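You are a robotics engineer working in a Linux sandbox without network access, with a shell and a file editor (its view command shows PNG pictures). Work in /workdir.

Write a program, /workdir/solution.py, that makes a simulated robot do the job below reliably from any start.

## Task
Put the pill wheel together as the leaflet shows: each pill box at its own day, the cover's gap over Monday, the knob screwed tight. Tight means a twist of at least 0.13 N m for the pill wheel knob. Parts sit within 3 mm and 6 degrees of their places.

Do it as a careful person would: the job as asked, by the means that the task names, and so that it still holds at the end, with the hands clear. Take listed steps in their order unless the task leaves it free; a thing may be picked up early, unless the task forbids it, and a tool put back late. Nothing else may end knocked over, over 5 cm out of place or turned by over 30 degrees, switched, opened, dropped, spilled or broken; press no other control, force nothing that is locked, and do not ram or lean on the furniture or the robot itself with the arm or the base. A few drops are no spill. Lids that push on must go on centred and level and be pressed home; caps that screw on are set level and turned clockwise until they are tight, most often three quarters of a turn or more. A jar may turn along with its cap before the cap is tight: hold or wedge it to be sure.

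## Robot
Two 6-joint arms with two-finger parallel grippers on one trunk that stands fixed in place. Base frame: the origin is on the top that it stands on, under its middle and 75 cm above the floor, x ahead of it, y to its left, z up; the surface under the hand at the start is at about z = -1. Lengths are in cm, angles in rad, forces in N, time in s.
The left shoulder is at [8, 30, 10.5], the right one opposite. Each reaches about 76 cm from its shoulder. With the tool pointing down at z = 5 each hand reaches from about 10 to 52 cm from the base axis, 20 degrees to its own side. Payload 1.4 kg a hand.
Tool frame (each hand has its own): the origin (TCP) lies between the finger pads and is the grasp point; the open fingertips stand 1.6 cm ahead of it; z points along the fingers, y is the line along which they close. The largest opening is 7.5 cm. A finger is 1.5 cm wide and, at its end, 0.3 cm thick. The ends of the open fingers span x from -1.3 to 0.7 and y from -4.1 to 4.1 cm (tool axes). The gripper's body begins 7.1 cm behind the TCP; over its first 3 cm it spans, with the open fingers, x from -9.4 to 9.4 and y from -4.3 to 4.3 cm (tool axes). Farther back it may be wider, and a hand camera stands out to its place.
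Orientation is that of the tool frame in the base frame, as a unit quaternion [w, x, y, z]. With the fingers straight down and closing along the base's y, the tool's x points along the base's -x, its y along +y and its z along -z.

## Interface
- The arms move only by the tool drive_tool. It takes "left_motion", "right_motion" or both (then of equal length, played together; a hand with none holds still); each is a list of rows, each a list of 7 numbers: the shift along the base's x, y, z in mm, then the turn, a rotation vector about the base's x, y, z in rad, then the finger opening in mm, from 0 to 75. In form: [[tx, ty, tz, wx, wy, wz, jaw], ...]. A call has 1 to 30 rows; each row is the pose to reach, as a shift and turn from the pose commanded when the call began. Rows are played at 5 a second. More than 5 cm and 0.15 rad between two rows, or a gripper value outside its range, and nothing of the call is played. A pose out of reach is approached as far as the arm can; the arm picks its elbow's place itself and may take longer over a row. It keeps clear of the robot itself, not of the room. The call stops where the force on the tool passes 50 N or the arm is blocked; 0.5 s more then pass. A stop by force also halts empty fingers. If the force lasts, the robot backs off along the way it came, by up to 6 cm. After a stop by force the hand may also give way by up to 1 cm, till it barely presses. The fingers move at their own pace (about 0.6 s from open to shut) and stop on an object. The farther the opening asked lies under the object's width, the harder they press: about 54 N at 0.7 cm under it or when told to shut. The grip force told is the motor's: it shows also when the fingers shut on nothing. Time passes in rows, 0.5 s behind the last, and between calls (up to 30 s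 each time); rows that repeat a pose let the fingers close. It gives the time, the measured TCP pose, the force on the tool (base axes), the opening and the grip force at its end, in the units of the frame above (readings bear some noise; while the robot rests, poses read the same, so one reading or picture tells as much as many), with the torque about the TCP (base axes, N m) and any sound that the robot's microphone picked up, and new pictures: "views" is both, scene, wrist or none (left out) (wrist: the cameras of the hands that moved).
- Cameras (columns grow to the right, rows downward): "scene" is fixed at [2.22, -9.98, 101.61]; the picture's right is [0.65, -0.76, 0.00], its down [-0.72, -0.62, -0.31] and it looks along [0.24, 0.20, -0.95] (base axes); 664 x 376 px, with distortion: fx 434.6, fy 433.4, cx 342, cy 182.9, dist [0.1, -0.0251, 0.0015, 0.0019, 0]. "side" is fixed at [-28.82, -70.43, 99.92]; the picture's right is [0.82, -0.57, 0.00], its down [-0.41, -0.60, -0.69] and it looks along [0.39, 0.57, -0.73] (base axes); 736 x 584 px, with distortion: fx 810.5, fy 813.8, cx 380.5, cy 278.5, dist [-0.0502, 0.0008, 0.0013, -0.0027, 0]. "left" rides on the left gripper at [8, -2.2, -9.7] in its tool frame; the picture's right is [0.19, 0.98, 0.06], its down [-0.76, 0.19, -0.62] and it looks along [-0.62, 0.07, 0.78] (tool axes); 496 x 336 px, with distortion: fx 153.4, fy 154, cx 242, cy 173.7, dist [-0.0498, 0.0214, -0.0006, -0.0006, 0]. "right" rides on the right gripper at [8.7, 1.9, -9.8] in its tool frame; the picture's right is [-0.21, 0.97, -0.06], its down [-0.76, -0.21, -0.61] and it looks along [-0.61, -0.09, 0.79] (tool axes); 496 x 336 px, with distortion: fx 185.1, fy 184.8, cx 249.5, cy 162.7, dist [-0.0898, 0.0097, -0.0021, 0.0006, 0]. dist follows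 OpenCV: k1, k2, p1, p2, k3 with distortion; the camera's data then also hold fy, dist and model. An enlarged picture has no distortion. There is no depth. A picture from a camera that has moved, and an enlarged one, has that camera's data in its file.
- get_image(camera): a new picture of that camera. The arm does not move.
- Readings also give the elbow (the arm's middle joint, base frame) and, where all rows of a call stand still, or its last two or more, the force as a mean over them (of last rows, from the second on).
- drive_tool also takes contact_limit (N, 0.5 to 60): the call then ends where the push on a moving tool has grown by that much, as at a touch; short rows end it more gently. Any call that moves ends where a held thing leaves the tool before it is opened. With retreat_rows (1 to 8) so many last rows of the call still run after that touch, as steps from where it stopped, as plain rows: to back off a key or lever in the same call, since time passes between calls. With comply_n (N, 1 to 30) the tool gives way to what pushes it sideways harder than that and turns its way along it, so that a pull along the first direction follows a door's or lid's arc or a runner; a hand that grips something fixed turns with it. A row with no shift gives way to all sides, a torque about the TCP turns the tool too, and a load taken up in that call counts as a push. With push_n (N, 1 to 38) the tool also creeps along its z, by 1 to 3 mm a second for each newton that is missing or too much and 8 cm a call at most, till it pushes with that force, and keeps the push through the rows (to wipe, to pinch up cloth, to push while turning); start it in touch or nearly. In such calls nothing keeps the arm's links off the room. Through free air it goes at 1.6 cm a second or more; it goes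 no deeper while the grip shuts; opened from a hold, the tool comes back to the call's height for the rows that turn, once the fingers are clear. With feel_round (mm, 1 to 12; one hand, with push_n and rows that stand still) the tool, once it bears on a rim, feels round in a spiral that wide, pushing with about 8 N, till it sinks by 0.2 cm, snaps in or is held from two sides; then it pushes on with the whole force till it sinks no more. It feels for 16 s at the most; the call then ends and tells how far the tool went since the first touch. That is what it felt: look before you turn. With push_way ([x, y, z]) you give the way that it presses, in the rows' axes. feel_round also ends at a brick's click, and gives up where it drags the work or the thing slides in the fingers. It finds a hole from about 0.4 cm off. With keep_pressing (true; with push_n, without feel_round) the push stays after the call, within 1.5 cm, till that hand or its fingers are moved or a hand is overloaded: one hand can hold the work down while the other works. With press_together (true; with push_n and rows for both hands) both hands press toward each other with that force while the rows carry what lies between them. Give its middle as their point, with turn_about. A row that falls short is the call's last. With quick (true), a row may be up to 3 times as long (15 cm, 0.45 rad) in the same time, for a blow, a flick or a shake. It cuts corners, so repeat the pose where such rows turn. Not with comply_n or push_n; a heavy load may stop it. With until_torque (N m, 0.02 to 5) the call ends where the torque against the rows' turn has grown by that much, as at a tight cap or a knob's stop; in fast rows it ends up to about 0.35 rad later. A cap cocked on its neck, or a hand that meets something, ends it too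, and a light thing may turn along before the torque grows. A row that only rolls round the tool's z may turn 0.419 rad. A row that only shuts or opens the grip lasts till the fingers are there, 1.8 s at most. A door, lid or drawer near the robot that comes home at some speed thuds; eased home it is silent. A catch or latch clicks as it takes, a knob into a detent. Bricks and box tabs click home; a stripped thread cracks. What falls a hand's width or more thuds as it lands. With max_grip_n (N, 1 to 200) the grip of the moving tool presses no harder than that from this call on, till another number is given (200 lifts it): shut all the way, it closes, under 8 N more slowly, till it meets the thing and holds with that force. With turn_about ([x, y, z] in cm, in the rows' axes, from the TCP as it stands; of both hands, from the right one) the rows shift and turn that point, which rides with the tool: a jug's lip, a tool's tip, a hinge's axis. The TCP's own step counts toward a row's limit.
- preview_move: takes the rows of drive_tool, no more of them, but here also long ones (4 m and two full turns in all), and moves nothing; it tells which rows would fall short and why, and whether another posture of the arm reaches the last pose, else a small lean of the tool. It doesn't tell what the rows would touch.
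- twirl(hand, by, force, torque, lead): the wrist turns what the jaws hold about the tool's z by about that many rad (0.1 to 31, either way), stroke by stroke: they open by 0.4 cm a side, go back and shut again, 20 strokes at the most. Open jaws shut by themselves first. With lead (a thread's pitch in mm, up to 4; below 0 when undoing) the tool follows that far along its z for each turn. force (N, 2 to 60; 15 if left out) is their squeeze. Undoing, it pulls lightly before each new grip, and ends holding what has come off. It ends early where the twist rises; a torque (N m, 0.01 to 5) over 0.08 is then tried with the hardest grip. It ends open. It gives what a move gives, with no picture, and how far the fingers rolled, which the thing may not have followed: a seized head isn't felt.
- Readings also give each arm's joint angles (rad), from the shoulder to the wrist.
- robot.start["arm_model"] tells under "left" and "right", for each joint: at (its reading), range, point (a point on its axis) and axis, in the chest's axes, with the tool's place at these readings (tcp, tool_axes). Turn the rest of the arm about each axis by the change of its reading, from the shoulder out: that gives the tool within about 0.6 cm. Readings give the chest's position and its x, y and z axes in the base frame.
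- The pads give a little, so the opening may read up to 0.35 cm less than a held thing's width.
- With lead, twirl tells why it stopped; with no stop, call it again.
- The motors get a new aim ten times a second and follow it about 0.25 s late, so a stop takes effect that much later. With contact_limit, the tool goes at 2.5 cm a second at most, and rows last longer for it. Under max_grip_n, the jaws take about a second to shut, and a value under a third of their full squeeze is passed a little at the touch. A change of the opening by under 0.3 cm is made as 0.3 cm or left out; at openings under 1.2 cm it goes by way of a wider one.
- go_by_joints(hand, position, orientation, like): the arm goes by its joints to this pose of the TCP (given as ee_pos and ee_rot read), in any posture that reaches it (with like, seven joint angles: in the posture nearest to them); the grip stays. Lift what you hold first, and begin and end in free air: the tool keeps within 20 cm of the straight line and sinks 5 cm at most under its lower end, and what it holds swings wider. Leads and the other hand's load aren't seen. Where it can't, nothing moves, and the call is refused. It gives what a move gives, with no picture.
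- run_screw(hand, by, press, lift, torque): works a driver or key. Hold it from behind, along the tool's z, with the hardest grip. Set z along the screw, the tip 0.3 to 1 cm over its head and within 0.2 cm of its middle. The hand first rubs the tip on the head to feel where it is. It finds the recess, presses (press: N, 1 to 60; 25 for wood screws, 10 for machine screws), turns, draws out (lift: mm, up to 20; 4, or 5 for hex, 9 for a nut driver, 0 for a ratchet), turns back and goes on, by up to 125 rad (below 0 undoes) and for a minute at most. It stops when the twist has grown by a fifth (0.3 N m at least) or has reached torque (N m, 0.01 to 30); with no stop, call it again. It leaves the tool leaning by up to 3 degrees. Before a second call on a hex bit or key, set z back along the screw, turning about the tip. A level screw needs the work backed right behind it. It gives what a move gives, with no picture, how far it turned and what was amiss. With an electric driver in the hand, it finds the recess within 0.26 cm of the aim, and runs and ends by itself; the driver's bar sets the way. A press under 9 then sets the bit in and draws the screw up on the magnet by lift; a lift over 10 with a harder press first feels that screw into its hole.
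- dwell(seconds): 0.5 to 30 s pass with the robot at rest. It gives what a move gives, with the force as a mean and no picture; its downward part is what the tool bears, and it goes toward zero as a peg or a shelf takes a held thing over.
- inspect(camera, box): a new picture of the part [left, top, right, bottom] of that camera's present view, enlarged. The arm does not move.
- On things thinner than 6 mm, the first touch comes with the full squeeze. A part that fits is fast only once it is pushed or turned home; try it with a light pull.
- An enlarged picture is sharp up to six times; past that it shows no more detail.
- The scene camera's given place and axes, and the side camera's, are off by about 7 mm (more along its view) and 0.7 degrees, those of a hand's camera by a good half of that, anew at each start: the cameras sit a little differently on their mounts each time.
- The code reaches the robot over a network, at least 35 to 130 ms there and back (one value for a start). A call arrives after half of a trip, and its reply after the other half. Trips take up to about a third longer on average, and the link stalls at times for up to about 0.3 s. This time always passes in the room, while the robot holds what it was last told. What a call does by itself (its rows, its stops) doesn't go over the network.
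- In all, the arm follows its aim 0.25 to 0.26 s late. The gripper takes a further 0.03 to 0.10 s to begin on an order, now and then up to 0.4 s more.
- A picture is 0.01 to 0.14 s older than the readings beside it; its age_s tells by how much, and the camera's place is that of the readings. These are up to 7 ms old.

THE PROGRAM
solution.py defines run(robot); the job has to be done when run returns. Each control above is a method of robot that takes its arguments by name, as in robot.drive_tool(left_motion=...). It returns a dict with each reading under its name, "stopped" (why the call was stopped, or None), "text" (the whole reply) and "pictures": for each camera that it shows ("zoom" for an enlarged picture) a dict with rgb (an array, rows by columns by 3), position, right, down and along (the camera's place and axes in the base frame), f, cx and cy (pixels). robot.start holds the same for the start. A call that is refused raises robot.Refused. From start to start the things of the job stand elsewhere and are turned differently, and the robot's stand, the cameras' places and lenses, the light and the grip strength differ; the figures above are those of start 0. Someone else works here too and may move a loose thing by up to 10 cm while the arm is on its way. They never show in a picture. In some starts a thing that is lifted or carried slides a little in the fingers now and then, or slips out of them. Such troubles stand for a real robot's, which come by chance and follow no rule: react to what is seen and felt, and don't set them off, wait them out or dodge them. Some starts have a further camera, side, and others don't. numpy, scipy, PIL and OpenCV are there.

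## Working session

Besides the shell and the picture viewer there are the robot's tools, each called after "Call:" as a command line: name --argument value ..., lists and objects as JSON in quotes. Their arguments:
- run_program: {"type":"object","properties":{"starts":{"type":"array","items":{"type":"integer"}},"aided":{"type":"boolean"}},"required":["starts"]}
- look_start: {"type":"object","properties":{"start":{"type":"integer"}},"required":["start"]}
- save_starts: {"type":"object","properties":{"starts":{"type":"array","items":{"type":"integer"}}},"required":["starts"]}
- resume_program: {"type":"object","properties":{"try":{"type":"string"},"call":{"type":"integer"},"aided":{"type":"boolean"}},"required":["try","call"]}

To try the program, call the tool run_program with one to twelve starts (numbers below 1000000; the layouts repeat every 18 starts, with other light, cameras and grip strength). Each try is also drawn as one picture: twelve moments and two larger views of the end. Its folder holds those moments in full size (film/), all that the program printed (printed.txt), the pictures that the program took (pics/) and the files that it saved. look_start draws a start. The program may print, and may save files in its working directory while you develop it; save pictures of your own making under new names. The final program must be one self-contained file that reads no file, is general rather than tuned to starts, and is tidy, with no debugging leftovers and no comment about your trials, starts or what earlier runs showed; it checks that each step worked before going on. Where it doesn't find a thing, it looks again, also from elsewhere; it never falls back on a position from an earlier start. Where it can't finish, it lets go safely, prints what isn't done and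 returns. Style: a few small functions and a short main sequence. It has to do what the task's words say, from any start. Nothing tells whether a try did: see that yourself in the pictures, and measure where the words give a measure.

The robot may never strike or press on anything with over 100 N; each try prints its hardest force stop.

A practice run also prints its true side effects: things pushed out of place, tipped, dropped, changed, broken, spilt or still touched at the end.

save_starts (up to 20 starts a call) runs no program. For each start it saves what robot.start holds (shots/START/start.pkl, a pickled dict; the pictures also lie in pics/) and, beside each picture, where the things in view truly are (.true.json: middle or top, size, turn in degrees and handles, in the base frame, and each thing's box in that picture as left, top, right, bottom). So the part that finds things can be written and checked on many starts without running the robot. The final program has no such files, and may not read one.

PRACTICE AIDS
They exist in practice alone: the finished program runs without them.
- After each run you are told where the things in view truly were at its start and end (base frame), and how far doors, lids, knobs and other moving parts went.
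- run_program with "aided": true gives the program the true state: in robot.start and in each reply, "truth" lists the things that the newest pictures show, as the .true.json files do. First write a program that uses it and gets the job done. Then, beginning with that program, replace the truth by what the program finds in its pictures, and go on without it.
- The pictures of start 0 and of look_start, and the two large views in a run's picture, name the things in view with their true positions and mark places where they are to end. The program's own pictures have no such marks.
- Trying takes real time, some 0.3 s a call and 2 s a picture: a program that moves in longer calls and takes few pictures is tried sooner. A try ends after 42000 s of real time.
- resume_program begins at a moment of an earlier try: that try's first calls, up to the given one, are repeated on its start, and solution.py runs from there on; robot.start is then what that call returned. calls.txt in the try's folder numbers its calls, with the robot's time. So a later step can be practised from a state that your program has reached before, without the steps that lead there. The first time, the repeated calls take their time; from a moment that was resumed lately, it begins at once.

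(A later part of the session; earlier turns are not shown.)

```bash
cd /workdir && cat src/p1_shapes.py src/p2_vision.py
```

```text
"""Assembles the pill wheel: the seven boxes, then the cover, then the knob.

The scene camera finds the parts. The hand cameras measure a held part and the wheel
side by side, by fitting their outlines, so errors of the arm's readings drop out.
Lengths are in cm, angles in rad; poses are 4 x 4 matrices.
"""
from dataclasses import dataclass
from itertools import product

import cv2
import numpy as np
from numpy.linalg import inv, norm
from scipy.ndimage import gaussian_filter1d
from scipy.optimize import least_squares
from scipy.spatial import ConvexHull
from scipy.spatial.transform import Rotation

DAYS = {"Monday": (175, 32, 55), "Tuesday": (205, 100, 45), "Wednesday": (205, 170, 45),
        "Thursday": (55, 125, 60), "Friday": (50, 100, 170), "Saturday": (100, 52, 145),
        "Sunday": (210, 115, 150)}
TEAL = (40, 135, 125)
SECTOR = 2 * np.pi / 7

# Heights of a wheel 19.6 across; all sizes of the kit go with one measured scale.
FLOOR, WALL, SHOULDER, POST = 1.47, 2.215, 5.02, 8.4
BOX_HEIGHT, HUB_HEIGHT, KNOB_HEIGHT = 3.46, 1.76, 2.25
BOX_RADIUS = 5.16


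class Setback(Exception):
    """A step did not work out; it may after a fresh look."""


# ---------------------------------------------------------------- geometry

def pose(shift=(0, 0, 0), turn=(0, 0, 0)):
    matrix = np.eye(4)
    matrix[:3, :3] = Rotation.from_rotvec(turn).as_matrix()
    matrix[:3, 3] = shift
    return matrix


def yawed(angle, shift=(0, 0, 0)):
    return pose(shift, (0, 0, angle))


def raised(poses, height):
    return pose((0, 0, height)) @ poses


def yaw_of(frame):
    return np.arctan2(frame[1, 0], frame[0, 0])


def tilt_of(frame):
    return np.arccos(np.clip(frame[..., 2, 2], -1, 1))


def apply(frames, points):
    return np.asarray(points) @ np.swapaxes(frames[..., :3, :3], -1, -2) + frames[..., None, :3, 3]


def difference(a, b):
    """The shift and the rotation vector that lead from b to a."""
    turn = a[..., :3, :3] @ np.swapaxes(b[..., :3, :3], -1, -2)
    return np.concatenate([a[..., :3, 3] - b[..., :3, 3], Rotation.from_matrix(turn).as_rotvec()], -1)


def arc(radius, first=0.0, last=2 * np.pi * 47 / 48, count=48):
    angles = np.linspace(first, last, count)
    return np.c_[radius * np.cos(angles), radius * np.sin(angles)]


def rectangle(x0, x1, y0, y1):
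    return np.array([(x0, y0), (x1, y0), (x1, y1), (x0, y1)], float)


def wedge(inner, outer, inset):
    """One day's sector, from a flat inner side to an outer arc, with its flanks inset."""
    half = inner * np.tan(SECTOR / 2) - inset / np.cos(SECTOR / 2)
    spread = SECTOR / 2 - np.arcsin(inset / outer)
    return np.vstack([(inner, -half), arc(outer, -spread, spread, 9), (inner, half)])


def prism(polygon, *heights):
    return np.vstack([np.c_[polygon, np.full(len(polygon), z)] for z in heights])


LOBES = arc(1.617 + 0.083 * np.cos(np.arange(48) * np.pi / 3))
SHAPES = {"box": prism(wedge(3.0, 7.32, 0.21) - (BOX_RADIUS, 0), 0, BOX_HEIGHT),
          "cover": prism(arc(2.07), 0.17, HUB_HEIGHT),
          "knob": np.vstack([prism(arc(1.13), 0), prism(LOBES, 0.71, 2.0), prism(0.8 * LOBES, KNOB_HEIGHT)])}
COVER_DISC = prism(arc(7.64), 0, 0.33)
COVER_BARS = [apply(yawed(side * 0.446), prism(rectangle(2.0, 7.55, side * 0.015, side * 0.42), 0.2, 0.31))
              for side in (1, -1)]
PLATE = np.vstack([prism(arc(9.8), 0.1, FLOOR - 0.2), prism(arc(9.65), FLOOR)])
WHEEL_BODIES = [prism(arc(7.75), 0, WALL - 0.05), prism(arc(0.95), 0, SHOULDER), prism(arc(0.42), 0, POST)]
LABEL = prism(rectangle(7.92, 9.33, -1.735, 1.735), FLOOR)
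POCKET = prism(wedge(2.94, 7.38, 0.15), WALL)

# Cross-sections of a finger as (z, back x, front x, thickness), from the tip to the root.
FINGER = [(1.6, -0.55, 0.6, 0.27), (-1.0, -2.63, 0.65, 0.7), (-3.0, -4.6, 0.7, 1.5),
          (-5.5, -9.4, 0.7, 2.3), (-10.0, -9.4, 0.7, 2.3)]


def finger_sections(gap, side, grow=0.0):
    return [prism(rectangle(back - grow, front + grow, side * (gap / 2 - grow), side * (gap / 2 + thick + grow)),
                  z + grow) for z, back, front, thick in FINGER]


@dataclass(eq=False)
class Part:
    name: str
    kind: str
    colour: tuple
    pose: np.ndarray = None
    seated: bool = False


# ---------------------------------------------------------------- fitting outlines to pictures

def chroma(rgb):
    logs = np.log(np.asarray(rgb, np.float32) + 15)
    return logs - logs.mean(-1, keepdims=True)


def like(colour):
    """A cue: a function of the pixels that is higher inside an outline than outside."""
    return lambda rgb: -norm(chroma(rgb) - chroma(colour), axis=-1)


def pale(rgb):
    return np.log(rgb.min(-1) + 40)


def not_pale(rgb):
    return -pale(rgb)


def dark(rgb):
    return -np.log(rgb.max(-1) + 10)


class View:
    """A picture, and the camera pose that came with it."""

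    def __init__(self, picture):
        self.rgb = cv2.GaussianBlur(np.asarray(picture["rgb"], np.float32), (0, 0), 0.8)
        self.size = np.array(self.rgb.shape[1::-1])
        self.focal, self.centre = picture["f"], np.array([picture["cx"], picture["cy"]])
        axes = np.transpose([picture["right"], picture["down"], picture["along"]])
        self.pose = pose(picture["position"], Rotation.from_matrix(axes).as_rotvec())

    def project(self, frame, points):
        seen = apply(frame, points)
        return seen[..., :2] / np.maximum(seen[..., 2:], 0.5) * self.focal + self.centre

    def shows(self, pixels):
        return ((pixels > 3) & (pixels < self.size - 4)).all(-1)


def enlarge(robot, camera, points):
    """A new picture of the region round these points, given in the camera's frame."""
    whole = View(robot.start["pictures"][camera])
    pixels = whole.project(np.eye(4), points)
    low = np.clip(pixels.min(0), 0, whole.size - 40)
    high = np.clip(pixels.max(0), low + 40, whole.size)
    return View(robot.inspect(camera=camera, box=[int(v) for v in (*low, *high)])["pictures"]["zoom"])


def sample(image, pixels):
    return cv2.remap(image, pixels.astype(np.float32), None, cv2.INTER_LINEAR, borderMode=cv2.BORDER_REPLICATE)


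def along(corners, step=0.3, longest=np.inf):
    """Points and tangents round a closed outline, leaving out sides wider than `longest`."""
    points, tangents = [], []
    for a, b in zip(corners, np.roll(corners, -1, 0)):
        if norm((b - a)[:2]) < longest:
            count = max(1, int(norm(b - a) / step))
            points += [a + (b - a) * (i + 0.75) / (count + 0.5) for i in range(count)]
            tangents += [(b - a) / norm(b - a)] * count
    return np.array(points), np.array(tangents)


def silhouette(body, frame, step=0.15, longest=np.inf):
    seen = apply(frame, body)
    return along(body[ConvexHull(seen[:, :2] / np.maximum(seen[:, 2:], 0.5)).vertices[::-1]], step, longest)


def hidden(points, bodies):
    """Which points lie behind one of the convex bodies; all in the camera's frame."""
    covered = np.zeros(len(points), bool)
    for body in bodies:
        planes = ConvexHull(body).equations
        far, near = points @ planes[:, :3].T + planes[:, 3], planes[:, 3]
        crossing = far / (far - near + 1e-12)
        enters = np.where(far > near, crossing, 0).max(1).clip(0)
        covered |= enters < np.where(far < near, crossing, 1).min(1).clip(max=1) - 0.003
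    return covered


def wheel_edges(scale, frame, days):
    """Edge groups of the wheel's base, each (points, tangents, cue), for its empty days."""
    edges = [(*along(apply(yawed(-day * SECTOR), LABEL * scale), 0.2), not_pale) for day in range(7)]
    edges += [(*along(apply(yawed(-day * SECTOR), POCKET * scale), 0.4), not_pale) for day in days]
    return edges + [(*silhouette(PLATE * scale, frame, 0.6), pale)]


def part_edges(part, scale, frame):
    body = SHAPES[part.kind] * scale
    if part.kind != "cover":
        return [(*silhouette(body, frame, longest=0.5 if part.kind == "knob" else np.inf), like(part.colour))]
    edges = [(*silhouette(bar * scale, frame), like(part.colour)) for bar in COVER_BARS]
    rim = np.vstack([arc(7.64, 0.55, 2 * np.pi - 0.55, 80), arc(7.31, 2 * np.pi - 0.55, 0.55, 80)])
    edges.append((*along(prism(rim, 0.3) * scale, 0.5), pale))
    shown = [~hidden(apply(frame, points), [apply(frame, body * 1.05)]) for points, _, _ in edges]
    edges = [(points[keep], tangents[keep], cue) for (points, tangents, cue), keep in zip(edges, shown)]
    return edges + [(*silhouette(body, frame), pale)]


def finger_edges(gap):
    (tip, back, front, thin), (root, back2, front2, thick) = FINGER[:2]
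    rim = np.array([(front2, thick, root), (front, thin, tip), (front, 0, tip), (back, 0, tip), (back2, 0, root)])
    rim += (0, gap / 2, 0)
    return [(*along(corners, 0.12, 3.0), dark) for corners in (rim, rim[::-1] * (1, -1, 1))]


def visible_edges(view, frame, edges, screens):
    """For each edge group: its points in sight, their pixels, outward normals and the cue."""
    covered = hidden(apply(frame, np.vstack([group[0] for group in edges])), screens)
    for points, tangents, cue in edges:
        pixels = view.project(frame, points)
        ahead = view.project(frame, points + 0.01 * tangents) - pixels
        normals = ahead[:, ::-1] * (-1, 1) / (norm(ahead, axis=1, keepdims=True) + 1e-12)
        keep, covered = view.shows(pixels) & ~covered[:len(points)], covered[len(points):]
        if keep.any():
            yield points[keep], pixels[keep], normals[keep], cue


def find_edges(view, pixels, normals, cue, reach):
    """The likeliest edge within `reach` pixels along each normal, and how clear it is (0 to 1)."""
    steps = np.arange(-reach - 3, reach + 3.01, 0.5)
    line = pixels[:, None] + steps[:, None] * normals[:, None]
    across = normals[:, None, ::-1] * (1, -1)
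    profile = np.mean([sample(view.rgb, line + k * across) for k in (-1.5, 0, 1.5)], 0)
    slope = norm(gaussian_filter1d(profile, 1.2, axis=1, order=1), axis=2)
    before, here, after, steps = slope[:, 4:-6], slope[:, 5:-5], slope[:, 6:-4], steps[5:-5]
    level = cue(profile)
    drop = (level[:, :-10] - level[:, 10:]) * ((here >= before) & (here >= after))
    best = np.arange(len(pixels)), (drop * np.sqrt(here) * np.exp(-0.5 * (steps / reach) ** 2)).argmax(1)
    shift = steps[best[1]] + 0.25 * np.clip((before - after) / (before - 2 * here + after - 1e-9), -1, 1)[best]
    return pixels + shift[:, None] * normals, np.clip(drop[best] / 0.08 - 0.3, 0, 1)


def rough_fit(view, frame, model, reach, turns):
    """Slides the outline over the picture, by up to `reach` cm, to where it matches best."""
    per_cm = view.focal / frame[2, 3]
    blur = max(1.5, reach * per_cm / 14)
    shifts = np.array(list(product(np.linspace(-reach, reach, 31) * per_cm, repeat=2)))
    fields, tries = {}, []
    for turn in turns:
        turned, score = frame @ yawed(turn), np.zeros(len(shifts))
        for _, pixels, normals, cue in visible_edges(view, turned, *model(turned)):
            if cue not in fields:
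                slope = np.dstack(np.gradient(cv2.GaussianBlur(cue(view.rgb), (0, 0), blur))[::-1])
                fields[cue] = slope / (norm(slope, axis=2, keepdims=True) + 0.05 / blur)
            score -= (sample(fields[cue], pixels + shifts[:, None]) * normals).sum((1, 2))
        tries.append((score.max(), turned, shifts[score.argmax()]))
    _, turned, shift = max(tries, key=lambda entry: entry[0])
    return pose((*shift / per_cm, 0)) @ turned


def fit(view, guess, model, reach, spread, turns=(0,)):
    """Fits a model to a picture; gives its pose in the camera's frame and the share of edges found.

    model(frame) gives the edge groups and the bodies that may hide them; spread is how far
    the guess may be off along and about its own axes.
    """
    start = frame = rough_fit(view, guess, model, reach, turns)
    change, stiffness = np.zeros(6), np.diag(np.asarray(spread, float) ** -2)
    for width in (0.45, 0.35, 0.25, 0.17, 0.12, 0.08, 0.06):
        width = max(2.0, width * view.focal / frame[2, 3])
        groups = [(points, normals, *find_edges(view, pixels, normals, cue, width))
                  for points, pixels, normals, cue in visible_edges(view, frame, *model(frame))]
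        if not groups:
            return guess, 0.0
        points, normals, targets, clarity = map(np.concatenate, zip(*groups))

        def misses(x):
            return ((view.project(start @ pose(x[:3], x[3:]), points) - targets) * normals).sum(1)

        for tolerance in np.maximum(0.6, width / np.array([2, 3, 4])):
            miss = misses(change)
            slopes = np.array([(misses(change + 1e-5 * axis) - miss) / 1e-5 for axis in np.eye(6)])
            weighted = slopes * clarity / (tolerance + miss ** 2 / tolerance) ** 2
            change -= np.linalg.solve(weighted @ slopes.T + stiffness, weighted @ miss + stiffness @ change)
        frame = start @ pose(change[:3], change[3:])
    return frame, ((clarity > 0.3) & (abs(misses(change)) < width / 2)).sum() / max(len(points), 25)
```

```bash
cd /workdir && cat src/p3_arm.py src/p4_bench.py
```

```text
# ---------------------------------------------------------------- an arm

class Arm:
    """Kinematics, hand camera and friction-compensated motion of one arm."""

    JOINTS = [0, 1, 3, 4, 5, 6]

    def __init__(self, robot, name):
        self.robot, self.name = robot, name
        model, chest = robot.start["arm_model"][name], np.array(robot.start["chest position"])
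        self.zero, self.range, self.points, axes = (
            np.array(model[key])[self.JOINTS] for key in ("at", "range", "point", "axis"))
        self.points += chest
        self.axes = axes / norm(axes, axis=1, keepdims=True)
        self.home = pose(model["tcp"] + chest, Rotation.from_matrix(np.transpose(model["tool_axes"])).as_rotvec())
        self.foot = self.points[0, :2]
        self.bias = np.zeros(6)  # true joint angles less their readings
        self.lag = np.array([[-6, -21, -19, -9, -7, -9], [6, 19, 12, 8, 7, 9]]) / 1000  # going down, going up
        self.take(robot.start)
        self.aim, self.jaw = self.q, 7.5
        self.mount = inv(self.tool) @ View(robot.start["pictures"][name]).pose
        self.load = self.hold = None  # the part in the fingers, and its pose in the tool's frame

    def take(self, reply):
        """Takes over the readings of a reply."""
        w, *xyz = reply[self.name + "_ee_rot"]
        read = pose(reply[self.name + "_ee_pos"], Rotation.from_quat([*xyz, w]).as_rotvec())
        angles = np.array(reply[self.name + "_joint angles"])[self.JOINTS]
        self.reading = self.solve(read[None], angles, bounded=False)[0][0]
        self.gap, self.reply = reply[self.name + "_finger_gap"], reply

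    @property
    def q(self):
        return self.reading + self.bias

    @property
    def tool(self):
        return self.chain(self.q)[0]

    @property
    def camera(self):
        return self.tool @ self.mount

    def chain(self, q):
        """The tool's pose, and each joint's place and axis, for one or many postures."""
        frame, places, axes = np.broadcast_to(np.eye(4), (*q.shape[:-1], 4, 4)), [], []
        for angle, point, axis in zip(np.moveaxis(q - self.zero, -1, 0), self.points, self.axes):
            places.append(frame[..., :3, :3] @ point + frame[..., :3, 3])
            axes.append(frame[..., :3, :3] @ axis)
            screw = np.zeros((4, 4))
            screw[:3, :3], screw[:3, 3] = np.cross(np.eye(3), axis), np.cross(point, axis)
            angle = np.asarray(angle)[..., None, None]
            frame = frame @ (np.eye(4) + np.sin(angle) * screw + (1 - np.cos(angle)) * (screw @ screw))
        return frame @ self.home, np.stack(places, -2), np.stack(axes, -2)

    def solve(self, goals, seed=None, bounded=True, margin=0.03):
        """Postures nearest to the goals, position first, and whether each goal is reached."""
        low, high = self.range.T + self.bias + [[margin], [-margin]]
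        low[2] = 0.45 + 2 * margin  # short of a straight elbow
        q = np.zeros((len(goals), 6)) + ([0, 0.5, 1.4, 1.2, np.pi / 2, 0] if seed is None else seed)
        if seed is None:
            bearing = np.angle((goals[:, :2, 3] - self.foot) @ (1, 1j))
            roll = np.angle(goals[:, :2, 1] @ (1, 1j) * np.exp(-1j * (bearing + np.pi / 2)))
            q[:, 0], q[:, 5] = bearing * self.axes[0, 2], roll * self.axes[5, 2]
        weights = np.array([1, 1, 1, 4, 4, 4])
        for _ in range(12):
            tool, places, axes = self.chain(q)
            error = difference(goals, tool) * weights
            slopes = np.concatenate([np.cross(axes, tool[:, None, :3, 3] - places), axes], 2) * weights
            step = np.linalg.solve(slopes @ slopes.swapaxes(1, 2) + 0.2 * np.eye(6), slopes @ error[..., None])[..., 0]
            if bounded:
                slopes[((q <= low) & (step < 0)) | ((q >= high) & (step > 0))] = 0
                step = np.linalg.solve(slopes @ slopes.swapaxes(1, 2) + 0.2 * np.eye(6), slopes @ error[..., None])[..., 0]
            q = q + step / np.maximum(1, abs(step).max(1, keepdims=True) / 0.5)
            q = np.clip(q, low, high) if bounded else q
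        return q, norm(error, axis=1) < 0.03

    def posture(self, goal):
        return self.solve(goal[None], self.q)[0][0]

    def between(self, a, b, pace=1.0):
        """Postures from a to b that lie a row apart."""
        tools = self.chain(np.linspace(a, b, 9))[0]
        steps = difference(tools[1:], tools[:-1])
        rows = 8 * max(norm(steps[:, :3], axis=1).max() / 4, norm(steps[:, 3:], axis=1).max() / 0.14)
        return list(np.linspace(a, b, 2 + int(rows / pace))[1:])

    def drive(self, aims, **options):
        """Sends the motors through these aims, given as joint readings."""
        for first in range(0, len(aims), 21):
            part = np.array(aims[first:first + 21])
            steps = difference(self.chain(part)[0], self.chain(self.aim)[0]) * (10, 10, 10, 1, 1, 1)
            rows = np.c_[steps, np.full(len(part), 10 * self.jaw)].tolist()
            self.take(self.robot.drive_tool(**{self.name + "_motion": rows}, views="none", **options))
            self.aim = part[-1]
            if self.reply["stopped"]:
                self.aim = self.reading
                raise Setback(f"the {self.name} arm was stopped: {self.reply['stopped']}")

    def follow(self, postures, pace=1.0):
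        """Goes through the postures, each joint led by as much as its friction holds it back."""
        aims, here = [self.aim], self.reading
        for goal in np.asarray(postures) - self.bias:
            way = goal - here
            lead = np.where(abs(way) < 0.0008, self.lag.mean(0), np.where(way > 0, self.lag[1], self.lag[0]))
            for row in self.between(here, goal, pace):
                aims += self.between(aims[-1], row + lead)
            here = goal
        self.drive(aims[1:] + aims[-1:] * 2)

    def move(self, goal, within=None):
        """Goes slowly to a nearby pose; in free air it corrects till it is `within` that many cm."""
        target = self.posture(goal)
        for _ in range(6 if within else 1):
            way = target - self.q
            self.follow([target], 0.25)
            error = difference(self.chain(target)[0], self.tool)
            if not within:
                return
            left = np.clip(target - self.q, -0.005, 0.005) * (abs(way) >= 0.0008)
            self.lag[(way > 0).astype(int), np.arange(6)] += 0.5 * left
            if norm(error * (1, 1, 0.5, 4, 4, 4)) < within:
                return

    def set_jaw(self, opening, force=20):
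        self.jaw = float(np.clip(opening, 0, 7.5))
        self.drive([self.aim] * 4, max_grip_n=force)

    def look(self, frame, points):
        """An enlarged picture of points given in a frame."""
        return enlarge(self.robot, self.name, apply(inv(self.camera) @ frame, points))

    def screens(self):
        """The fingers, as convex bodies in the camera's frame."""
        fingers = [finger_sections(self.gap, side, 0.12) for side in (1, -1)]
        bodies = [np.vstack(pair) for finger in fingers for pair in zip(finger, finger[1:])]
        return [apply(inv(self.mount), body) for body in bodies + [prism(rectangle(-9.4, 0.8, -5, 5), -6.5, -10)]]

    def outline(self, q, gap):
        """Points on the wrist, the camera and the fingers, for each posture and opening."""
        tool, places, _ = self.chain(q)
        wrist = apply(tool, [(-4.4, 0, -16.6)])[:, 0]
        motors = np.stack([wrist, places[:, 3], wrist + 1.9 * (places[:, 4] - wrist)], 1)
        points = [(motors[:, :, None] + prism(arc(4.0)[::8], -2.5)).reshape(len(q), 18, 3),
                  apply(tool @ self.mount, list(product((-1.5, 1.5), (-1.5, 1.5), (-2.6, 0.2))))]
        for side in (1, -1):
            sections = finger_sections(0, side)
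            finger = np.vstack([a + (b - a) * t for a, b in zip(sections, sections[1:]) for t in (0, 0.25, 0.5, 0.75)])
            points.append(apply(tool, finger) + side * np.reshape(gap, (-1, 1, 1)) / 2 * tool[:, None, :3, 1])
        return np.concatenate(points, 1)


# ---------------------------------------------------------------- the workplace

CELL, CORNER, GRID = 0.2, np.array([-40.0, -100.0]), (1000, 750)  # maps of the table; rows go along y


def cells(points):
    return (np.asarray(points)[..., :2] - CORNER) / CELL


class Bench:
    """The arms, and what is known of the things on the table."""

    def __init__(self, robot):
        self.robot = robot
        self.arms = [Arm(robot, "left"), Arm(robot, "right")]
        self.boxes = [Part(f"{day} box", "box", colour) for day, colour in DAYS.items()]
        self.cover, self.knob = Part("cover", "cover", TEAL), Part("knob", "knob", TEAL)
        self.parts = [*self.boxes, self.cover, self.knob]
        self.scene = View(robot.start["pictures"]["scene"]).pose
        self.table, self.scale = -0.5, 0.97
        self.wheel = self.leaflet = None

    def flat(self, frame):
        return yawed(yaw_of(frame), (*frame[:2, 3], self.table))

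    def seat(self, part):
        """Where a part belongs, in the wheel's frame."""
        if part.kind == "box":
            return yawed(-self.boxes.index(part) * SECTOR) @ pose(self.scale * np.array([BOX_RADIUS, 0, FLOOR]))
        return pose((0, 0, self.scale * (SHOULDER + (HUB_HEIGHT if part is self.knob else 0))))

    def body(self, part):
        return SHAPES[part.kind] * self.scale

    def wheel_bodies(self):
        seated = [apply(self.seat(part), 1.03 * self.body(part)) for part in self.parts if part.seated]
        return [body * self.scale for body in WHEEL_BODIES] + seated

    def loose(self, but=None):
        held = [arm.load for arm in self.arms]
        return [part for part in self.parts if part.pose is not None and not part.seated and part not in (but, *held)]


class Relief:
    """A height map of everything that a hand must keep clear of."""

    def __init__(self, bench, but=None):
        bodies = [prism(arc(6.5), 70)] + [prism(arc(6.0) + arm.foot, 15) for arm in bench.arms]
        bodies += [prism(rectangle(-4.2, 4.2, -10.5, 10.5) + arm.foot, 2.5) for arm in bench.arms]
        bodies += [apply(part.pose, bench.body(part)) for part in bench.loose(but)]
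        if bench.cover in bench.loose(but):
            bodies.append(apply(bench.cover.pose, COVER_DISC * bench.scale))
        if bench.wheel is not None:
            bodies += [apply(bench.wheel, body) for body in (PLATE * bench.scale, *bench.wheel_bodies())]
        if bench.leaflet is not None:
            foot, width = bench.leaflet
            bodies += [apply(foot, prism(rectangle(0.5 * z - 1.5, 22, -width / 2 - 1, width / 2 + 1), z))
                       for z in range(2, 31, 2)]
        heights = np.full(GRID, bench.table, np.float32)
        for body in sorted(bodies, key=lambda body: body[:, 2].max()):
            cv2.fillConvexPoly(heights, cv2.convexHull(np.rint(cells(body)).astype(np.int32)), body[:, 2].max())
        self.layers = [(cv2.dilate(heights, cv2.getStructuringElement(cv2.MORPH_ELLIPSE, (size, size))) + above, price)
                       for size, above, price in ((1, 0.0, 20.0), (7, 0.3, 3.0), (19, 1.0, 1.0))]

    def crowding(self, points):
        """A price for each set of points that grows as they come near to things or into them."""
        column, row = np.moveaxis(np.clip(np.rint(cells(points)).astype(int), 0, np.array(GRID[::-1]) - 1), -1, 0)
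        return sum(price * (heights[row, column] - points[..., 2]).max(-1).clip(0, 1.5) for heights, price in self.layers)


def travel(bench, arm, target, low=None):
    """Goes to a posture by the shortest way that clears everything, rising and drawing in as needed."""
    relief, ends = Relief(bench), np.array([arm.q, target])
    tools = arm.chain(ends)[0]
    outward = tools[:, :2, 3] - arm.foot
    ways = []
    for height, reach in product((0, 7, 9, 11, 13, 15, 19, 24), (90, 36, 28, 20)):
        goals = tools.copy()
        goals[:, 2, 3] = np.maximum(goals[:, 2, 3], bench.table + height)
        lifted = arm.solve(goals, ends)[0]
        goals[:, :2, 3] = arm.foot + outward * np.minimum(1, reach / norm(outward, axis=1, keepdims=True))
        drawn = arm.solve(goals, lifted)[0]
        way = np.array([ends[0], lifted[0], *drawn, lifted[1], ends[1]])
        postures = np.linspace(way[:-1], way[1:], 40, axis=1).reshape(-1, 6)
        points = arm.outline(postures, max(arm.gap, arm.jaw))
        if arm.load:
            load = COVER_DISC if arm.load is bench.cover else SHAPES[arm.load.kind]
            load = np.vstack([load * (share, share, 1) for share in (1, 0.7, 0.35)]) * bench.scale
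            points = np.concatenate([points, apply(arm.chain(postures)[0] @ arm.hold, load)], 1)
        steps = norm(np.diff(points, axis=0), axis=2).max(1)
        ways.append((steps @ (1 + 4 * relief.crowding(points[1:])), way))
    way = min(ways, key=lambda entry: entry[0])[1]
    arm.follow([b for a, b in zip(way[:-2], way[1:-1]) if min(abs(b - a).max(), abs(b - target).max()) > 0.02] + [target])


def park(bench, arm, bearing=1.9):
    """Folds the arm and swings it out to its own side."""
    target = np.array([bearing * np.sign(arm.foot[1]) * arm.axes[0, 2], -0.15, 1.85, 1.35, np.pi / 2, 0])
    if abs(target - arm.q).max() > 0.15:
        travel(bench, arm, target)


def approach(bench, arm, goal):
    for other in bench.arms:
        if other is not arm:
            park(bench, other)
    travel(bench, arm, arm.solve(goal[None])[0][0])


# ---------------------------------------------------------------- measuring with the hand cameras

def measure(arm, guess, extent, edges, bodies, reach, spread, turns=(0,)):
    """Fits a thing near `guess` in a new picture; `bodies` are those that may hide it, in its frame."""
    view = arm.look(guess, np.vstack([extent + corner for corner in (reach + 0.3) * np.vstack([np.eye(3), -np.eye(3)])]))
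    fingers = arm.screens()
    frame, share = fit(view, inv(arm.camera) @ guess,
                       lambda frame: (edges(frame), fingers + [apply(frame, body) for body in bodies]),
                       reach, spread, turns)
    return arm.camera @ frame, share


def see_wheel(bench, arm, reach=1.0):
    days = [day for day, box in enumerate(bench.boxes) if not box.seated]
    bodies = bench.wheel_bodies()
    if arm.load:
        bodies.append(apply(inv(bench.wheel) @ arm.tool @ arm.hold, 1.05 * bench.body(arm.load)))
    found, share = measure(arm, bench.wheel, PLATE * bench.scale, lambda frame: wheel_edges(bench.scale, frame, days),
                           bodies, reach, (1, 1, 1, 0.03, 0.03, 0.1), (0, -0.08, 0.08))
    if share < 0.5:
        raise Setback("the wheel is not where it was")
    bench.wheel = found


def see_part(bench, arm, part, guess, reach=1.2, lean=0.01):
    bodies = [apply(other.pose, bench.body(other)) for other in bench.loose(part)]
    bodies += [apply(bench.wheel, body) for body in bench.wheel_bodies()]
    turns = np.arange(-2, 3) * np.pi / 20 if part is bench.knob else (0, -0.12, 0.12)
    found, share = measure(arm, guess, COVER_DISC * bench.scale if part is bench.cover else bench.body(part),
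                           lambda frame: part_edges(part, bench.scale, frame),
                           [apply(inv(guess), body) for body in bodies], reach, (0.5, 0.5, 0.3, lean, lean, 0.2), turns)
    if share < 0.55:
        raise Setback(f"the {part.name} is not where it should be")
    part.pose = found


def see_load(bench, arm):
    """Measures how the part sits in the fingers."""
    see_part(bench, arm, arm.load, arm.tool @ arm.hold, 0.8, 0.03)
    arm.hold = inv(arm.tool) @ arm.load.pose


def find_mount(arm):
    """Corrects the hand camera's place on the tool by the open fingers' tips; tells whether they were seen."""
    edges = finger_edges(arm.gap)
    view = arm.look(arm.tool, prism(rectangle(-2, 2, -5.5, 5.5), -1, 2.5))
    frame, share = fit(view, inv(arm.mount), lambda _: (edges, []), 1.0, (0.4, 0.4, 0.4, 1e-4, 1e-4, 0.003))
    if share > 0.7:
        arm.mount = inv(frame)
    return share > 0.7


def gaze(bench, arm, swing, height):
    """A tool pose from which the hand camera sees the whole wheel past the fingers."""
    offset = bench.wheel[:2, 3] - arm.foot
    back = max(11.0, norm(offset) - 32)
    sight = yawed(np.arctan2(*offset[::-1]) + 0.4 * swing, bench.wheel[:3, 3]) @ pose(
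        (-back, 0, height), (0, np.pi - np.arctan2(back, height), 0))
    return sight @ yawed(-swing) @ pose(turn=(0, 0.25, 0)) @ pose(-arm.mount[:3, 3])


def calibrate(bench):
    """Finds the arms' joint errors, the cameras' errors, the table's height and the kit's scale from views of the wheel."""
    wheel, sightings = bench.wheel, []
    for index, arm in enumerate(bench.arms):
        mounted = False
        for swing, height in ((0.8, 24), (0, 28), (-0.8, 24), (0.2, 22)):
            approach(bench, arm, gaze(bench, arm, swing, height))
            mounted = mounted or find_mount(arm)
            try:
                see_wheel(bench, arm, 4.5)
                sightings.append((index, arm.reading, inv(arm.camera) @ bench.wheel))
            except Setback:
                continue
        bench.wheel = wheel
    tips = pose((0, 0, 1))

    def unpack(x):
        mounts = [tips @ pose(m[:3], m[3:]) @ inv(tips) @ arm.mount for m, arm in zip(x[12:24].reshape(2, 6), bench.arms)]
        return x[:12].reshape(2, 6), mounts, bench.scene @ pose(x[24:27], x[27:30]), wheel @ yawed(x[33], x[30:33]), 1 + x[34]

    def misses(x):
        biases, mounts, scene, base, growth = unpack(x)
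        views = [(bench.arms[i].chain(q + biases[i])[0] @ mounts[i], seen, [0.07] * 3 + [0.004] * 3)
                 for i, q, seen in sightings]
        views.append((scene, inv(bench.scene) @ wheel, (0.05, 0.05, 0.3, 1, 1, 0.004)))
        spread = [0.03] * 12 + ([0.06] * 3 + [0.005] * 3) * 2 + [0.45, 0.45, 0.8] + [0.007] * 3 + [3, 3, 0.5, 0.1, 0.05]
        return np.concatenate([x / spread] + [
            (difference(inv(camera) @ base, seen) - np.r_[(growth - 1) * seen[:3, 3], 0, 0, 0]) / noise
            for camera, seen, noise in views])

    biases, mounts, scene, bench.wheel, growth = unpack(least_squares(misses, np.zeros(35), loss="soft_l1", f_scale=2).x)
    bench.scene, bench.table, bench.scale = scene, bench.wheel[2, 3], bench.scale * growth
    for arm, bias, mount in zip(bench.arms, biases, mounts):
        arm.bias, arm.mount = bias, mount
```

```bash
cd /workdir && cat src/p6_plan.py src/p7_task.py dev/dbg.py dev/truthsurvey.py dev/t_plan.py
```

```text
# ---------------------------------------------------------------- choosing a hand, a grasp and a way

@dataclass
class Grasp:
    pose: np.ndarray  # of the tool, in the part's frame
    width: float
    price: float
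    final: bool  # whether the part can be seated with it


def grasps(bench, part):
    """Grasps from above, upright or leaning about the line along which the fingers close."""
    if part.kind == "box":  # from the inner side to the arc, or from a flank to the corner opposite
        slant = np.pi / 2 + SECTOR / 2
        lines = [((0, 0), 0, 4.32, True)]
        lines += [((0.25, -0.55 * side), side * slant, 5.4, False) for side in (1, -1)]
        tips, off_centre = BOX_HEIGHT * bench.scale - 1.6, 0.35
    else:
        width, tips = (4.14, 0.55) if part is bench.cover else (3.2, 0.55)
        lines = [((0, 0), np.pi / 8 + step * np.pi / 4, width, True) for step in range(4)]
        lines += [((0, 0), step * np.pi / 4, width, True) for step in range(4) if part is bench.cover]
        off_centre = 0.0
    found = []
    for (middle, line, width, final), flip, lean in product(lines, (1, -1), np.radians([0, *range(-50, 51, 10)])):
        tool = yawed(line + flip * np.pi / 2, (*np.multiply(middle, bench.scale), 0)) @ pose(turn=(0, np.pi + lean, 0))
        tool = tool @ pose((off_centre if final else 0, 0, -0.8))
        tool = raised(tool, tips - apply(tool, finger_sections(0, 1)[0])[:, 2].min())
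        found.append(Grasp(tool, width * bench.scale, 6 * lean ** 2 + abs(lean) + 2 * (not final), final))
    return found


def prices(arm, relief, places, choices, play):
    """For each place of the part and each grasp: the price of having the hand there."""
    goals = (places[:, None] @ np.array([grasp.pose for grasp in choices])).reshape(-1, 4, 4)
    gaps = np.tile([grasp.width + play for grasp in choices], len(places))
    postures, reached = arm.solve(goals, margin=0.07)
    price = np.full(len(goals), np.inf)
    price[reached] = relief.crowding(arm.outline(postures[reached], gaps[reached])) + 0.1 * postures[reached, 5] ** 2
    return price.reshape(len(places), -1)


def seating_poses(bench, part):
    """For each way of seating the part, the poses that it goes through."""
    seat = bench.wheel @ bench.seat(part)
    if part is bench.knob:
        return np.array([[raised(seat, height) @ yawed(start - turn) for height, turn in ((2.2, 0), (0, 0), (1, 0.8), (1, 1.6))]
                         for start in np.arange(24) * np.pi / 12])
    return np.array([[raised(seat, height) for height in (0.4, 3.8 if part is bench.cover else 3.0)]])


def resting_places(bench, part, relief):
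    """Free places on the table where the part can be set down to be taken again."""
    radius = 9.5 if part is bench.cover else 6.0
    spots = np.array([(x, y, bench.table + 1.2) for x in range(16, 45, 4) for y in range(-48, 49, 4)])
    disc = prism(np.vstack([arc(r) for r in np.arange(0, radius + 0.1, 1)]), 0)
    spots = spots[relief.crowding(spots[:, None] + disc) == 0]
    wishes = [(26, 0), *(arm.foot + (24, 0) for arm in bench.arms), part.pose[:2, 3]]
    chosen = {norm(spots[:, :2] - wish, axis=1).argmin() for wish in wishes if len(spots)}
    return [yawed(turn * np.pi / 6, (*spots[index, :2], bench.table)) for index in chosen for turn in range(12)]


def plan(bench, part):
    """The next move of a part: the arm, the grasp, where it goes, and whether that is its seat."""
    relief, choices, seatings = Relief(bench, but=part), grasps(bench, part), seating_poses(bench, part)
    places = np.array([part.pose, *resting_places(bench, part, relief)])
    own = np.tile([grasp.price for grasp in choices], 2) + 4
    there = np.hstack([prices(arm, relief, places, choices, 1.4) for arm in bench.arms])
    seated = np.hstack([prices(arm, relief, seatings.reshape(-1, 4, 4), choices, 0.5) for arm in bench.arms])
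    seated = seated.reshape(*seatings.shape[:2], -1).max(1) + np.tile([0 if g.final else np.inf for g in choices], 2)
    carry = 0.02 * norm(places[:, None, :2, 3] - places[:, :2, 3], axis=2)
    finishing = there + 2 * own - 4 + seated.min(0)
    moving = there[:, None] + there + own + carry[..., None]
    remaining = finishing.min(1)
    for _ in range(3):
        remaining = np.minimum(remaining, (moving.min(2) + remaining).min(1))
    if not np.isfinite(remaining[0]):
        raise Setback(f"no hand can bring the {part.name} to its seat")
    final = finishing[0].min() <= remaining[0]
    if final:
        best = finishing[0].argmin()
        goal = seatings[seated[:, best].argmin(), 0]
    else:
        place, best = np.unravel_index((moving[0] + remaining[:, None]).argmin(), there.shape)
        goal = places[place]
    return bench.arms[best // len(choices)], choices[best % len(choices)], goal, final


# ---------------------------------------------------------------- handling the parts

def pick(bench, arm, part, grasp):
    planned = part.pose
    arm.jaw = min(7.5, grasp.width + 1.4)
    approach(bench, arm, raised(part.pose @ grasp.pose, 4.0))
    see_part(bench, arm, part, part.pose, 1.6)
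    arm.move(raised(part.pose @ grasp.pose, 2.2), within=0.3)
    see_part(bench, arm, part, part.pose, 0.8)
    arm.move(part.pose @ grasp.pose, within=0.15)
    arm.set_jaw(0)
    if abs(arm.gap + 0.1 - grasp.width) > 0.5:
        raise Setback(f"the fingers missed the {part.name}")
    arm.load, arm.hold = part, inv(arm.tool) @ part.pose
    arm.move(raised(arm.tool, 1.5))
    see_load(bench, arm)


def release(arm, play=0.6, lift=3.0):
    arm.set_jaw(arm.gap + play)
    arm.load = None
    arm.move(raised(arm.tool, lift))


def set_down(bench, arm, part, place):
    approach(bench, arm, raised(place, 1.5) @ inv(arm.hold))
    see_load(bench, arm)
    arm.move(raised(place, -0.1) @ inv(arm.hold))
    release(arm, 1.2)
    see_part(bench, arm, part, place)


def line_up(bench, arm, place, within=0.08):
    """Brings the held part to a place in the wheel's frame, by looking and correcting."""
    for _ in range(4):
        see_load(bench, arm)
        see_wheel(bench, arm)
        error = difference(bench.wheel @ place, arm.load.pose)
        if norm(error * (1, 1, 0.3, 2, 2, 3)) < within:
            return
        arm.move(bench.wheel @ place @ inv(arm.hold), within=0.7 * within)


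def seat_box(bench, arm, box, goal):
    seat = bench.seat(box)
    approach(bench, arm, bench.wheel @ raised(seat, 4.5) @ inv(arm.hold))
    see_load(bench, arm)
    see_wheel(bench, arm, 2.0)
    arm.move(bench.wheel @ raised(seat, 3.9) @ inv(arm.hold), within=0.15)
    arm.move(bench.wheel @ raised(seat, 1.2) @ inv(arm.hold), within=0.08)
    line_up(bench, arm, raised(seat, 1.2))
    arm.move(bench.wheel @ raised(seat, 0.2) @ inv(arm.hold))
    see_load(bench, arm)
    see_wheel(bench, arm)
    release(arm)
    see_wheel(bench, arm)
    see_part(bench, arm, box, bench.wheel @ seat, lean=0.1)
    box.seated = True


def seat_cover(bench, arm, cover, goal):
    seat = bench.seat(cover)
    over = raised(seat, (POST - SHOULDER) * bench.scale + 0.3)
    approach(bench, arm, bench.wheel @ raised(over, 1.0) @ inv(arm.hold))
    line_up(bench, arm, over)
    for height in (2.5, 1.2, 0):
        arm.move(bench.wheel @ raised(seat, height) @ inv(arm.hold))
        see_load(bench, arm)
        see_wheel(bench, arm)
    release(arm, 1.2, 4)
    see_wheel(bench, arm)
    see_part(bench, arm, cover, bench.wheel @ seat, lean=0.1)
    cover.seated = True


def seat_knob(bench, arm, knob, goal):
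    seat = bench.seat(knob) @ yawed(yaw_of(inv(bench.wheel) @ goal))
    over = raised(seat, (POST - SHOULDER - HUB_HEIGHT) * bench.scale + 0.3)
    approach(bench, arm, bench.wheel @ raised(over, 1.0) @ inv(arm.hold))
    line_up(bench, arm, over)
    for height in (1.2, 0.6, 0):
        arm.move(bench.wheel @ raised(seat, height) @ inv(arm.hold))
        see_load(bench, arm)
        see_wheel(bench, arm)
    knob.seated = True


def install(bench, part):
    while not part.seated:
        arm, grasp, goal, final = plan(bench, part)
        pick(bench, arm, part, grasp)
        {"box": seat_box, "cover": seat_cover, "knob": seat_knob}[part.kind](bench, arm, part, goal) if final else set_down(bench, arm, part, goal)


def run(robot):
    bench = Bench(robot)
    survey(bench)
    calibrate(bench)
    survey(bench)
    for part in bench.parts:
        install(bench, part)

# ======== dev hooks
import time as _t, pickle as _pk, os as _os, traceback as _tb
_F=open('log.txt','w'); _S=dict(n=0,calls=0,t=0,truth={},t0=_t.time(),bench=None)
_os.makedirs('fit',exist_ok=True)
def LOG(*a): print(f"[{_S['calls']} {_S['t']:.0f}s]",*a,file=_F,flush=True)
def V(x,n=1): return '('+' '.join(f'{v:.{n}f}' for v in np.ravel(x))+')'
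def D6(a,b): return V(difference(a,b)*(10,10,10,57.3,57.3,57.3))
class _Rob:
    def __init__(s,r): s._r=r; s.start=r.start; s.Refused=r.Refused; s._see(r.start)
    def _see(s,o):
        _S['t']=o.get('t',_S['t'])
        for t in o.get('truth',[]): _S['truth'][t['name']]=t
    def __getattr__(s,n):
        def f(**k):
            o=getattr(s._r,n)(**k); _S['calls']+=1; s._see(o)
            snd=[l for l in o['text'].split('\n') if not l.startswith(('t:','left','right','chest')) and n not in('inspect','get_image') and l.strip()]
            if o.get('stopped') or snd: LOG('!!',n,o.get('stopped'),snd)
            return o
        return f
_fit=fit
def fit(view,guess,model,*a,**k):
    fr,sh=_fit(view,guess,model,*a,**k); _S['share']=sh
    im=cv2.resize(view.rgb[...,::-1].clip(0,255).astype(np.uint8),None,fx=1.5,fy=1.5)
    for T,c in((guess,(255,0,255)),(fr,(0,255,0))):
        for _,px,_,_ in visible_edges(view,T,*model(T)):
            for u in px[::2 if T is guess else 1]: cv2.circle(im,tuple(int(round(x)) for x in (u+.5)*1.5-.5),1,c,-1)
    cv2.putText(im,f"{_S['calls']} {sh:.2f}",(5,25),0,.8,(0,0,255),2); cv2.imwrite(f"fit/{_S['calls']:03d}.jpg",im,[1,80])
    return fr,sh
def _wrap(name,after=None,before=None):
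    g=globals()[name]
    def f(*a,**k):
        b=before(*a,**k) if before else None
        try: o=g(*a,**k)
        except Setback as e:
            if not getattr(e,'seen',0): LOG('SETBACK',name,e,f"share {_S.get('share',0):.2f}"); e.seen=1
            raise
        if after: after(o,b,*a,**k)
        return o
    globals()[name]=f
def _sp(o,b,bench,arm,part,guess,*a,**k):
    S=bench.wheel@bench.seat(part)
    LOG('  see',part.name[:3],f"{_S['share']:.2f}",'d',D6(part.pose,guess),*(['seat',D6(inv(S)@part.pose,np.eye(4))] if norm(S[:2,3]-part.pose[:2,3])<3 else ['z',V(part.pose[2,3]-bench.table,2)]))
_wrap('see_part',_sp)
_wrap('see_wheel',lambda o,b,bench,arm,*a,**k:LOG('  wheel',f"{_S['share']:.2f}",'d',D6(bench.wheel,b),*(['load',D6(inv(bench.wheel@bench.seat(arm.load))@arm.tool@arm.hold,np.eye(4))] if arm.load else [])),lambda bench,*a,**k:bench.wheel)
_wrap('find_mount',lambda o,b,arm:LOG('mount',arm.name,f"{_S['share']:.2f}",D6(arm.mount,b)),lambda arm:arm.mount)
_wrap('calibrate',lambda o,b,bench:LOG('calib',[V(a.bias*1000,0) for a in bench.arms],'table',V(bench.table,2),'dia',V(bench.scale*19.6,2),'wheel',V(bench.wheel[:2,3]),V((np.degrees(yaw_of(bench.wheel))+270)%360-180)))
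def _state(bench):
    _pk.dump(dict(bench={k:v for k,v in vars(bench).items() if k in('scene','table','scale','wheel','leaflet','bare')},parts=[dict(vars(p)) for p in bench.parts],arms=[{k:v for k,v in vars(a).items() if k not in('robot','load','reply')} for a in bench.arms],loads=[a.load and a.load.name for a in bench.arms],calls=_S['calls'],
        pics={c:{**p,'rgb':p['rgb'].shape} for c,p in bench.robot.start['pictures'].items()},start={k:v for k,v in bench.robot.start.items() if k not in('pictures','truth')}),open(f"fit/state{_S['calls']:03d}.pkl",'wb'))
_wrap('plan',lambda o,b,bench,part,*a,**k:LOG('PLAN',part.name,o[0].name,'from',V(part.pose[:3,3]),'lean',V(180-np.degrees(tilt_of(o[1].pose)),0),'w',V(o[1].width),'to',V(o[2][:3,3]),o[3]),lambda bench,*a,**k:_state(bench))
_wrap('pick',lambda o,b,bench,arm,part,g:LOG('  picked gap',arm.gap,'grip',arm.reply[arm.name+'_grasp_force'],'hold',D6(arm.hold,inv(g.pose))))
_run=run
def run(robot):
    try: _run(_Rob(robot))
    except BaseException: LOG(_tb.format_exc()); print(_tb.format_exc()[-300:])
    LOG('END real',round(_t.time()-_S['t0']))
def survey(b):
    th=_S['truth']
    first=b.wheel is None
    t=th['pill wheel base']
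    P=lambda t,d=0:yawed(np.radians(t['yaw']+d),(*t['centre'][:2],b.table))
    if first: b.table=t['foot_top_z'][0];b.scale=t['size'][0]/19.6;b.wheel=P(t,-90)
    for p in b.parts: p.pose=P(th[p.name.lower().replace('box','pill box') if p.kind=='box' else 'pill wheel '+p.name])
    b.cover.pose=b.cover.pose@pose((.38*b.scale,0,0))
    t=th['pill wheel leaflet'];b.leaflet=(P(t,90)@pose((-t['size'][1]/2,0,0)),t['size'][0])
    if first:
        for a in b.arms: park(b,a)
        for box in([0,0,664,376],[0,0,346,196],[318,0,664,196],[0,180,346,376],[318,180,664,376]): b.robot.inspect(camera='scene',box=box)
        enlarge(b.robot,'scene',apply(inv(b.scene)@b.wheel,PLATE*1.3))
from sol import *
import pickle,json,glob,time,sys
class R: pass
def truth(st):
    th={}
    for f in glob.glob(f'/workdir/shots/{st}/pics/*.true.json'):
        for t in json.load(open(f))['things']: th[t['name']]=t
    return th
def setup(b,th):
    t=th['pill wheel base'];b.table=t['foot_top_z'][0];b.scale=t['size'][0]/19.6
    P=lambda t,d=0:yawed(np.radians(t['yaw']+d),(*t['centre'][:2],b.table))
    b.wheel=P(t,-90)
    for p in b.parts: p.pose=P(th[p.name.lower().replace('box','pill box') if p.kind=='box' else 'pill wheel '+p.name])
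    b.cover.pose=b.cover.pose@pose((.38*b.scale,0,0))
    t=th['pill wheel leaflet'];b.leaflet=(P(t,90)@pose((-t['size'][1]/2,0,0)),t['size'][0])
if __name__=='__main__':
  for st in map(int,sys.argv[1:]) if sys.argv[1:] else range(18):
    if st==3: continue
    r=R();r.start=pickle.load(open(f'../shots/{st}/start.pkl','rb'));b=Bench(r);setup(b,truth(st));o=f'{st}: ';t0=time.time()
    for p in b.parts:
        o+=' '+p.name[:2]+':'
        for i in range(4):
            try: arm,g,goal,fin=plan(b,p)
            except Setback: o+='FAIL';break
            rel=Relief(b,p)
            c=prices(arm,rel,p.pose[None],[g],1.4)[0,0];c2=prices(arm,rel,goal[None],[g],.5)[0,0]
            o+=f"{arm.name[0]}{np.degrees(np.pi-tilt_of(g.pose)):.0f}{'' if g.final else 'c'}"+(f'[{c:.0f},{c2:.0f}]' if c>3 or c2>8 else '')+('' if fin else '>')
            p.pose=goal
            if fin:break
        p.seated=True
    print(o,f'{time.time()-t0:.0f}s')
```

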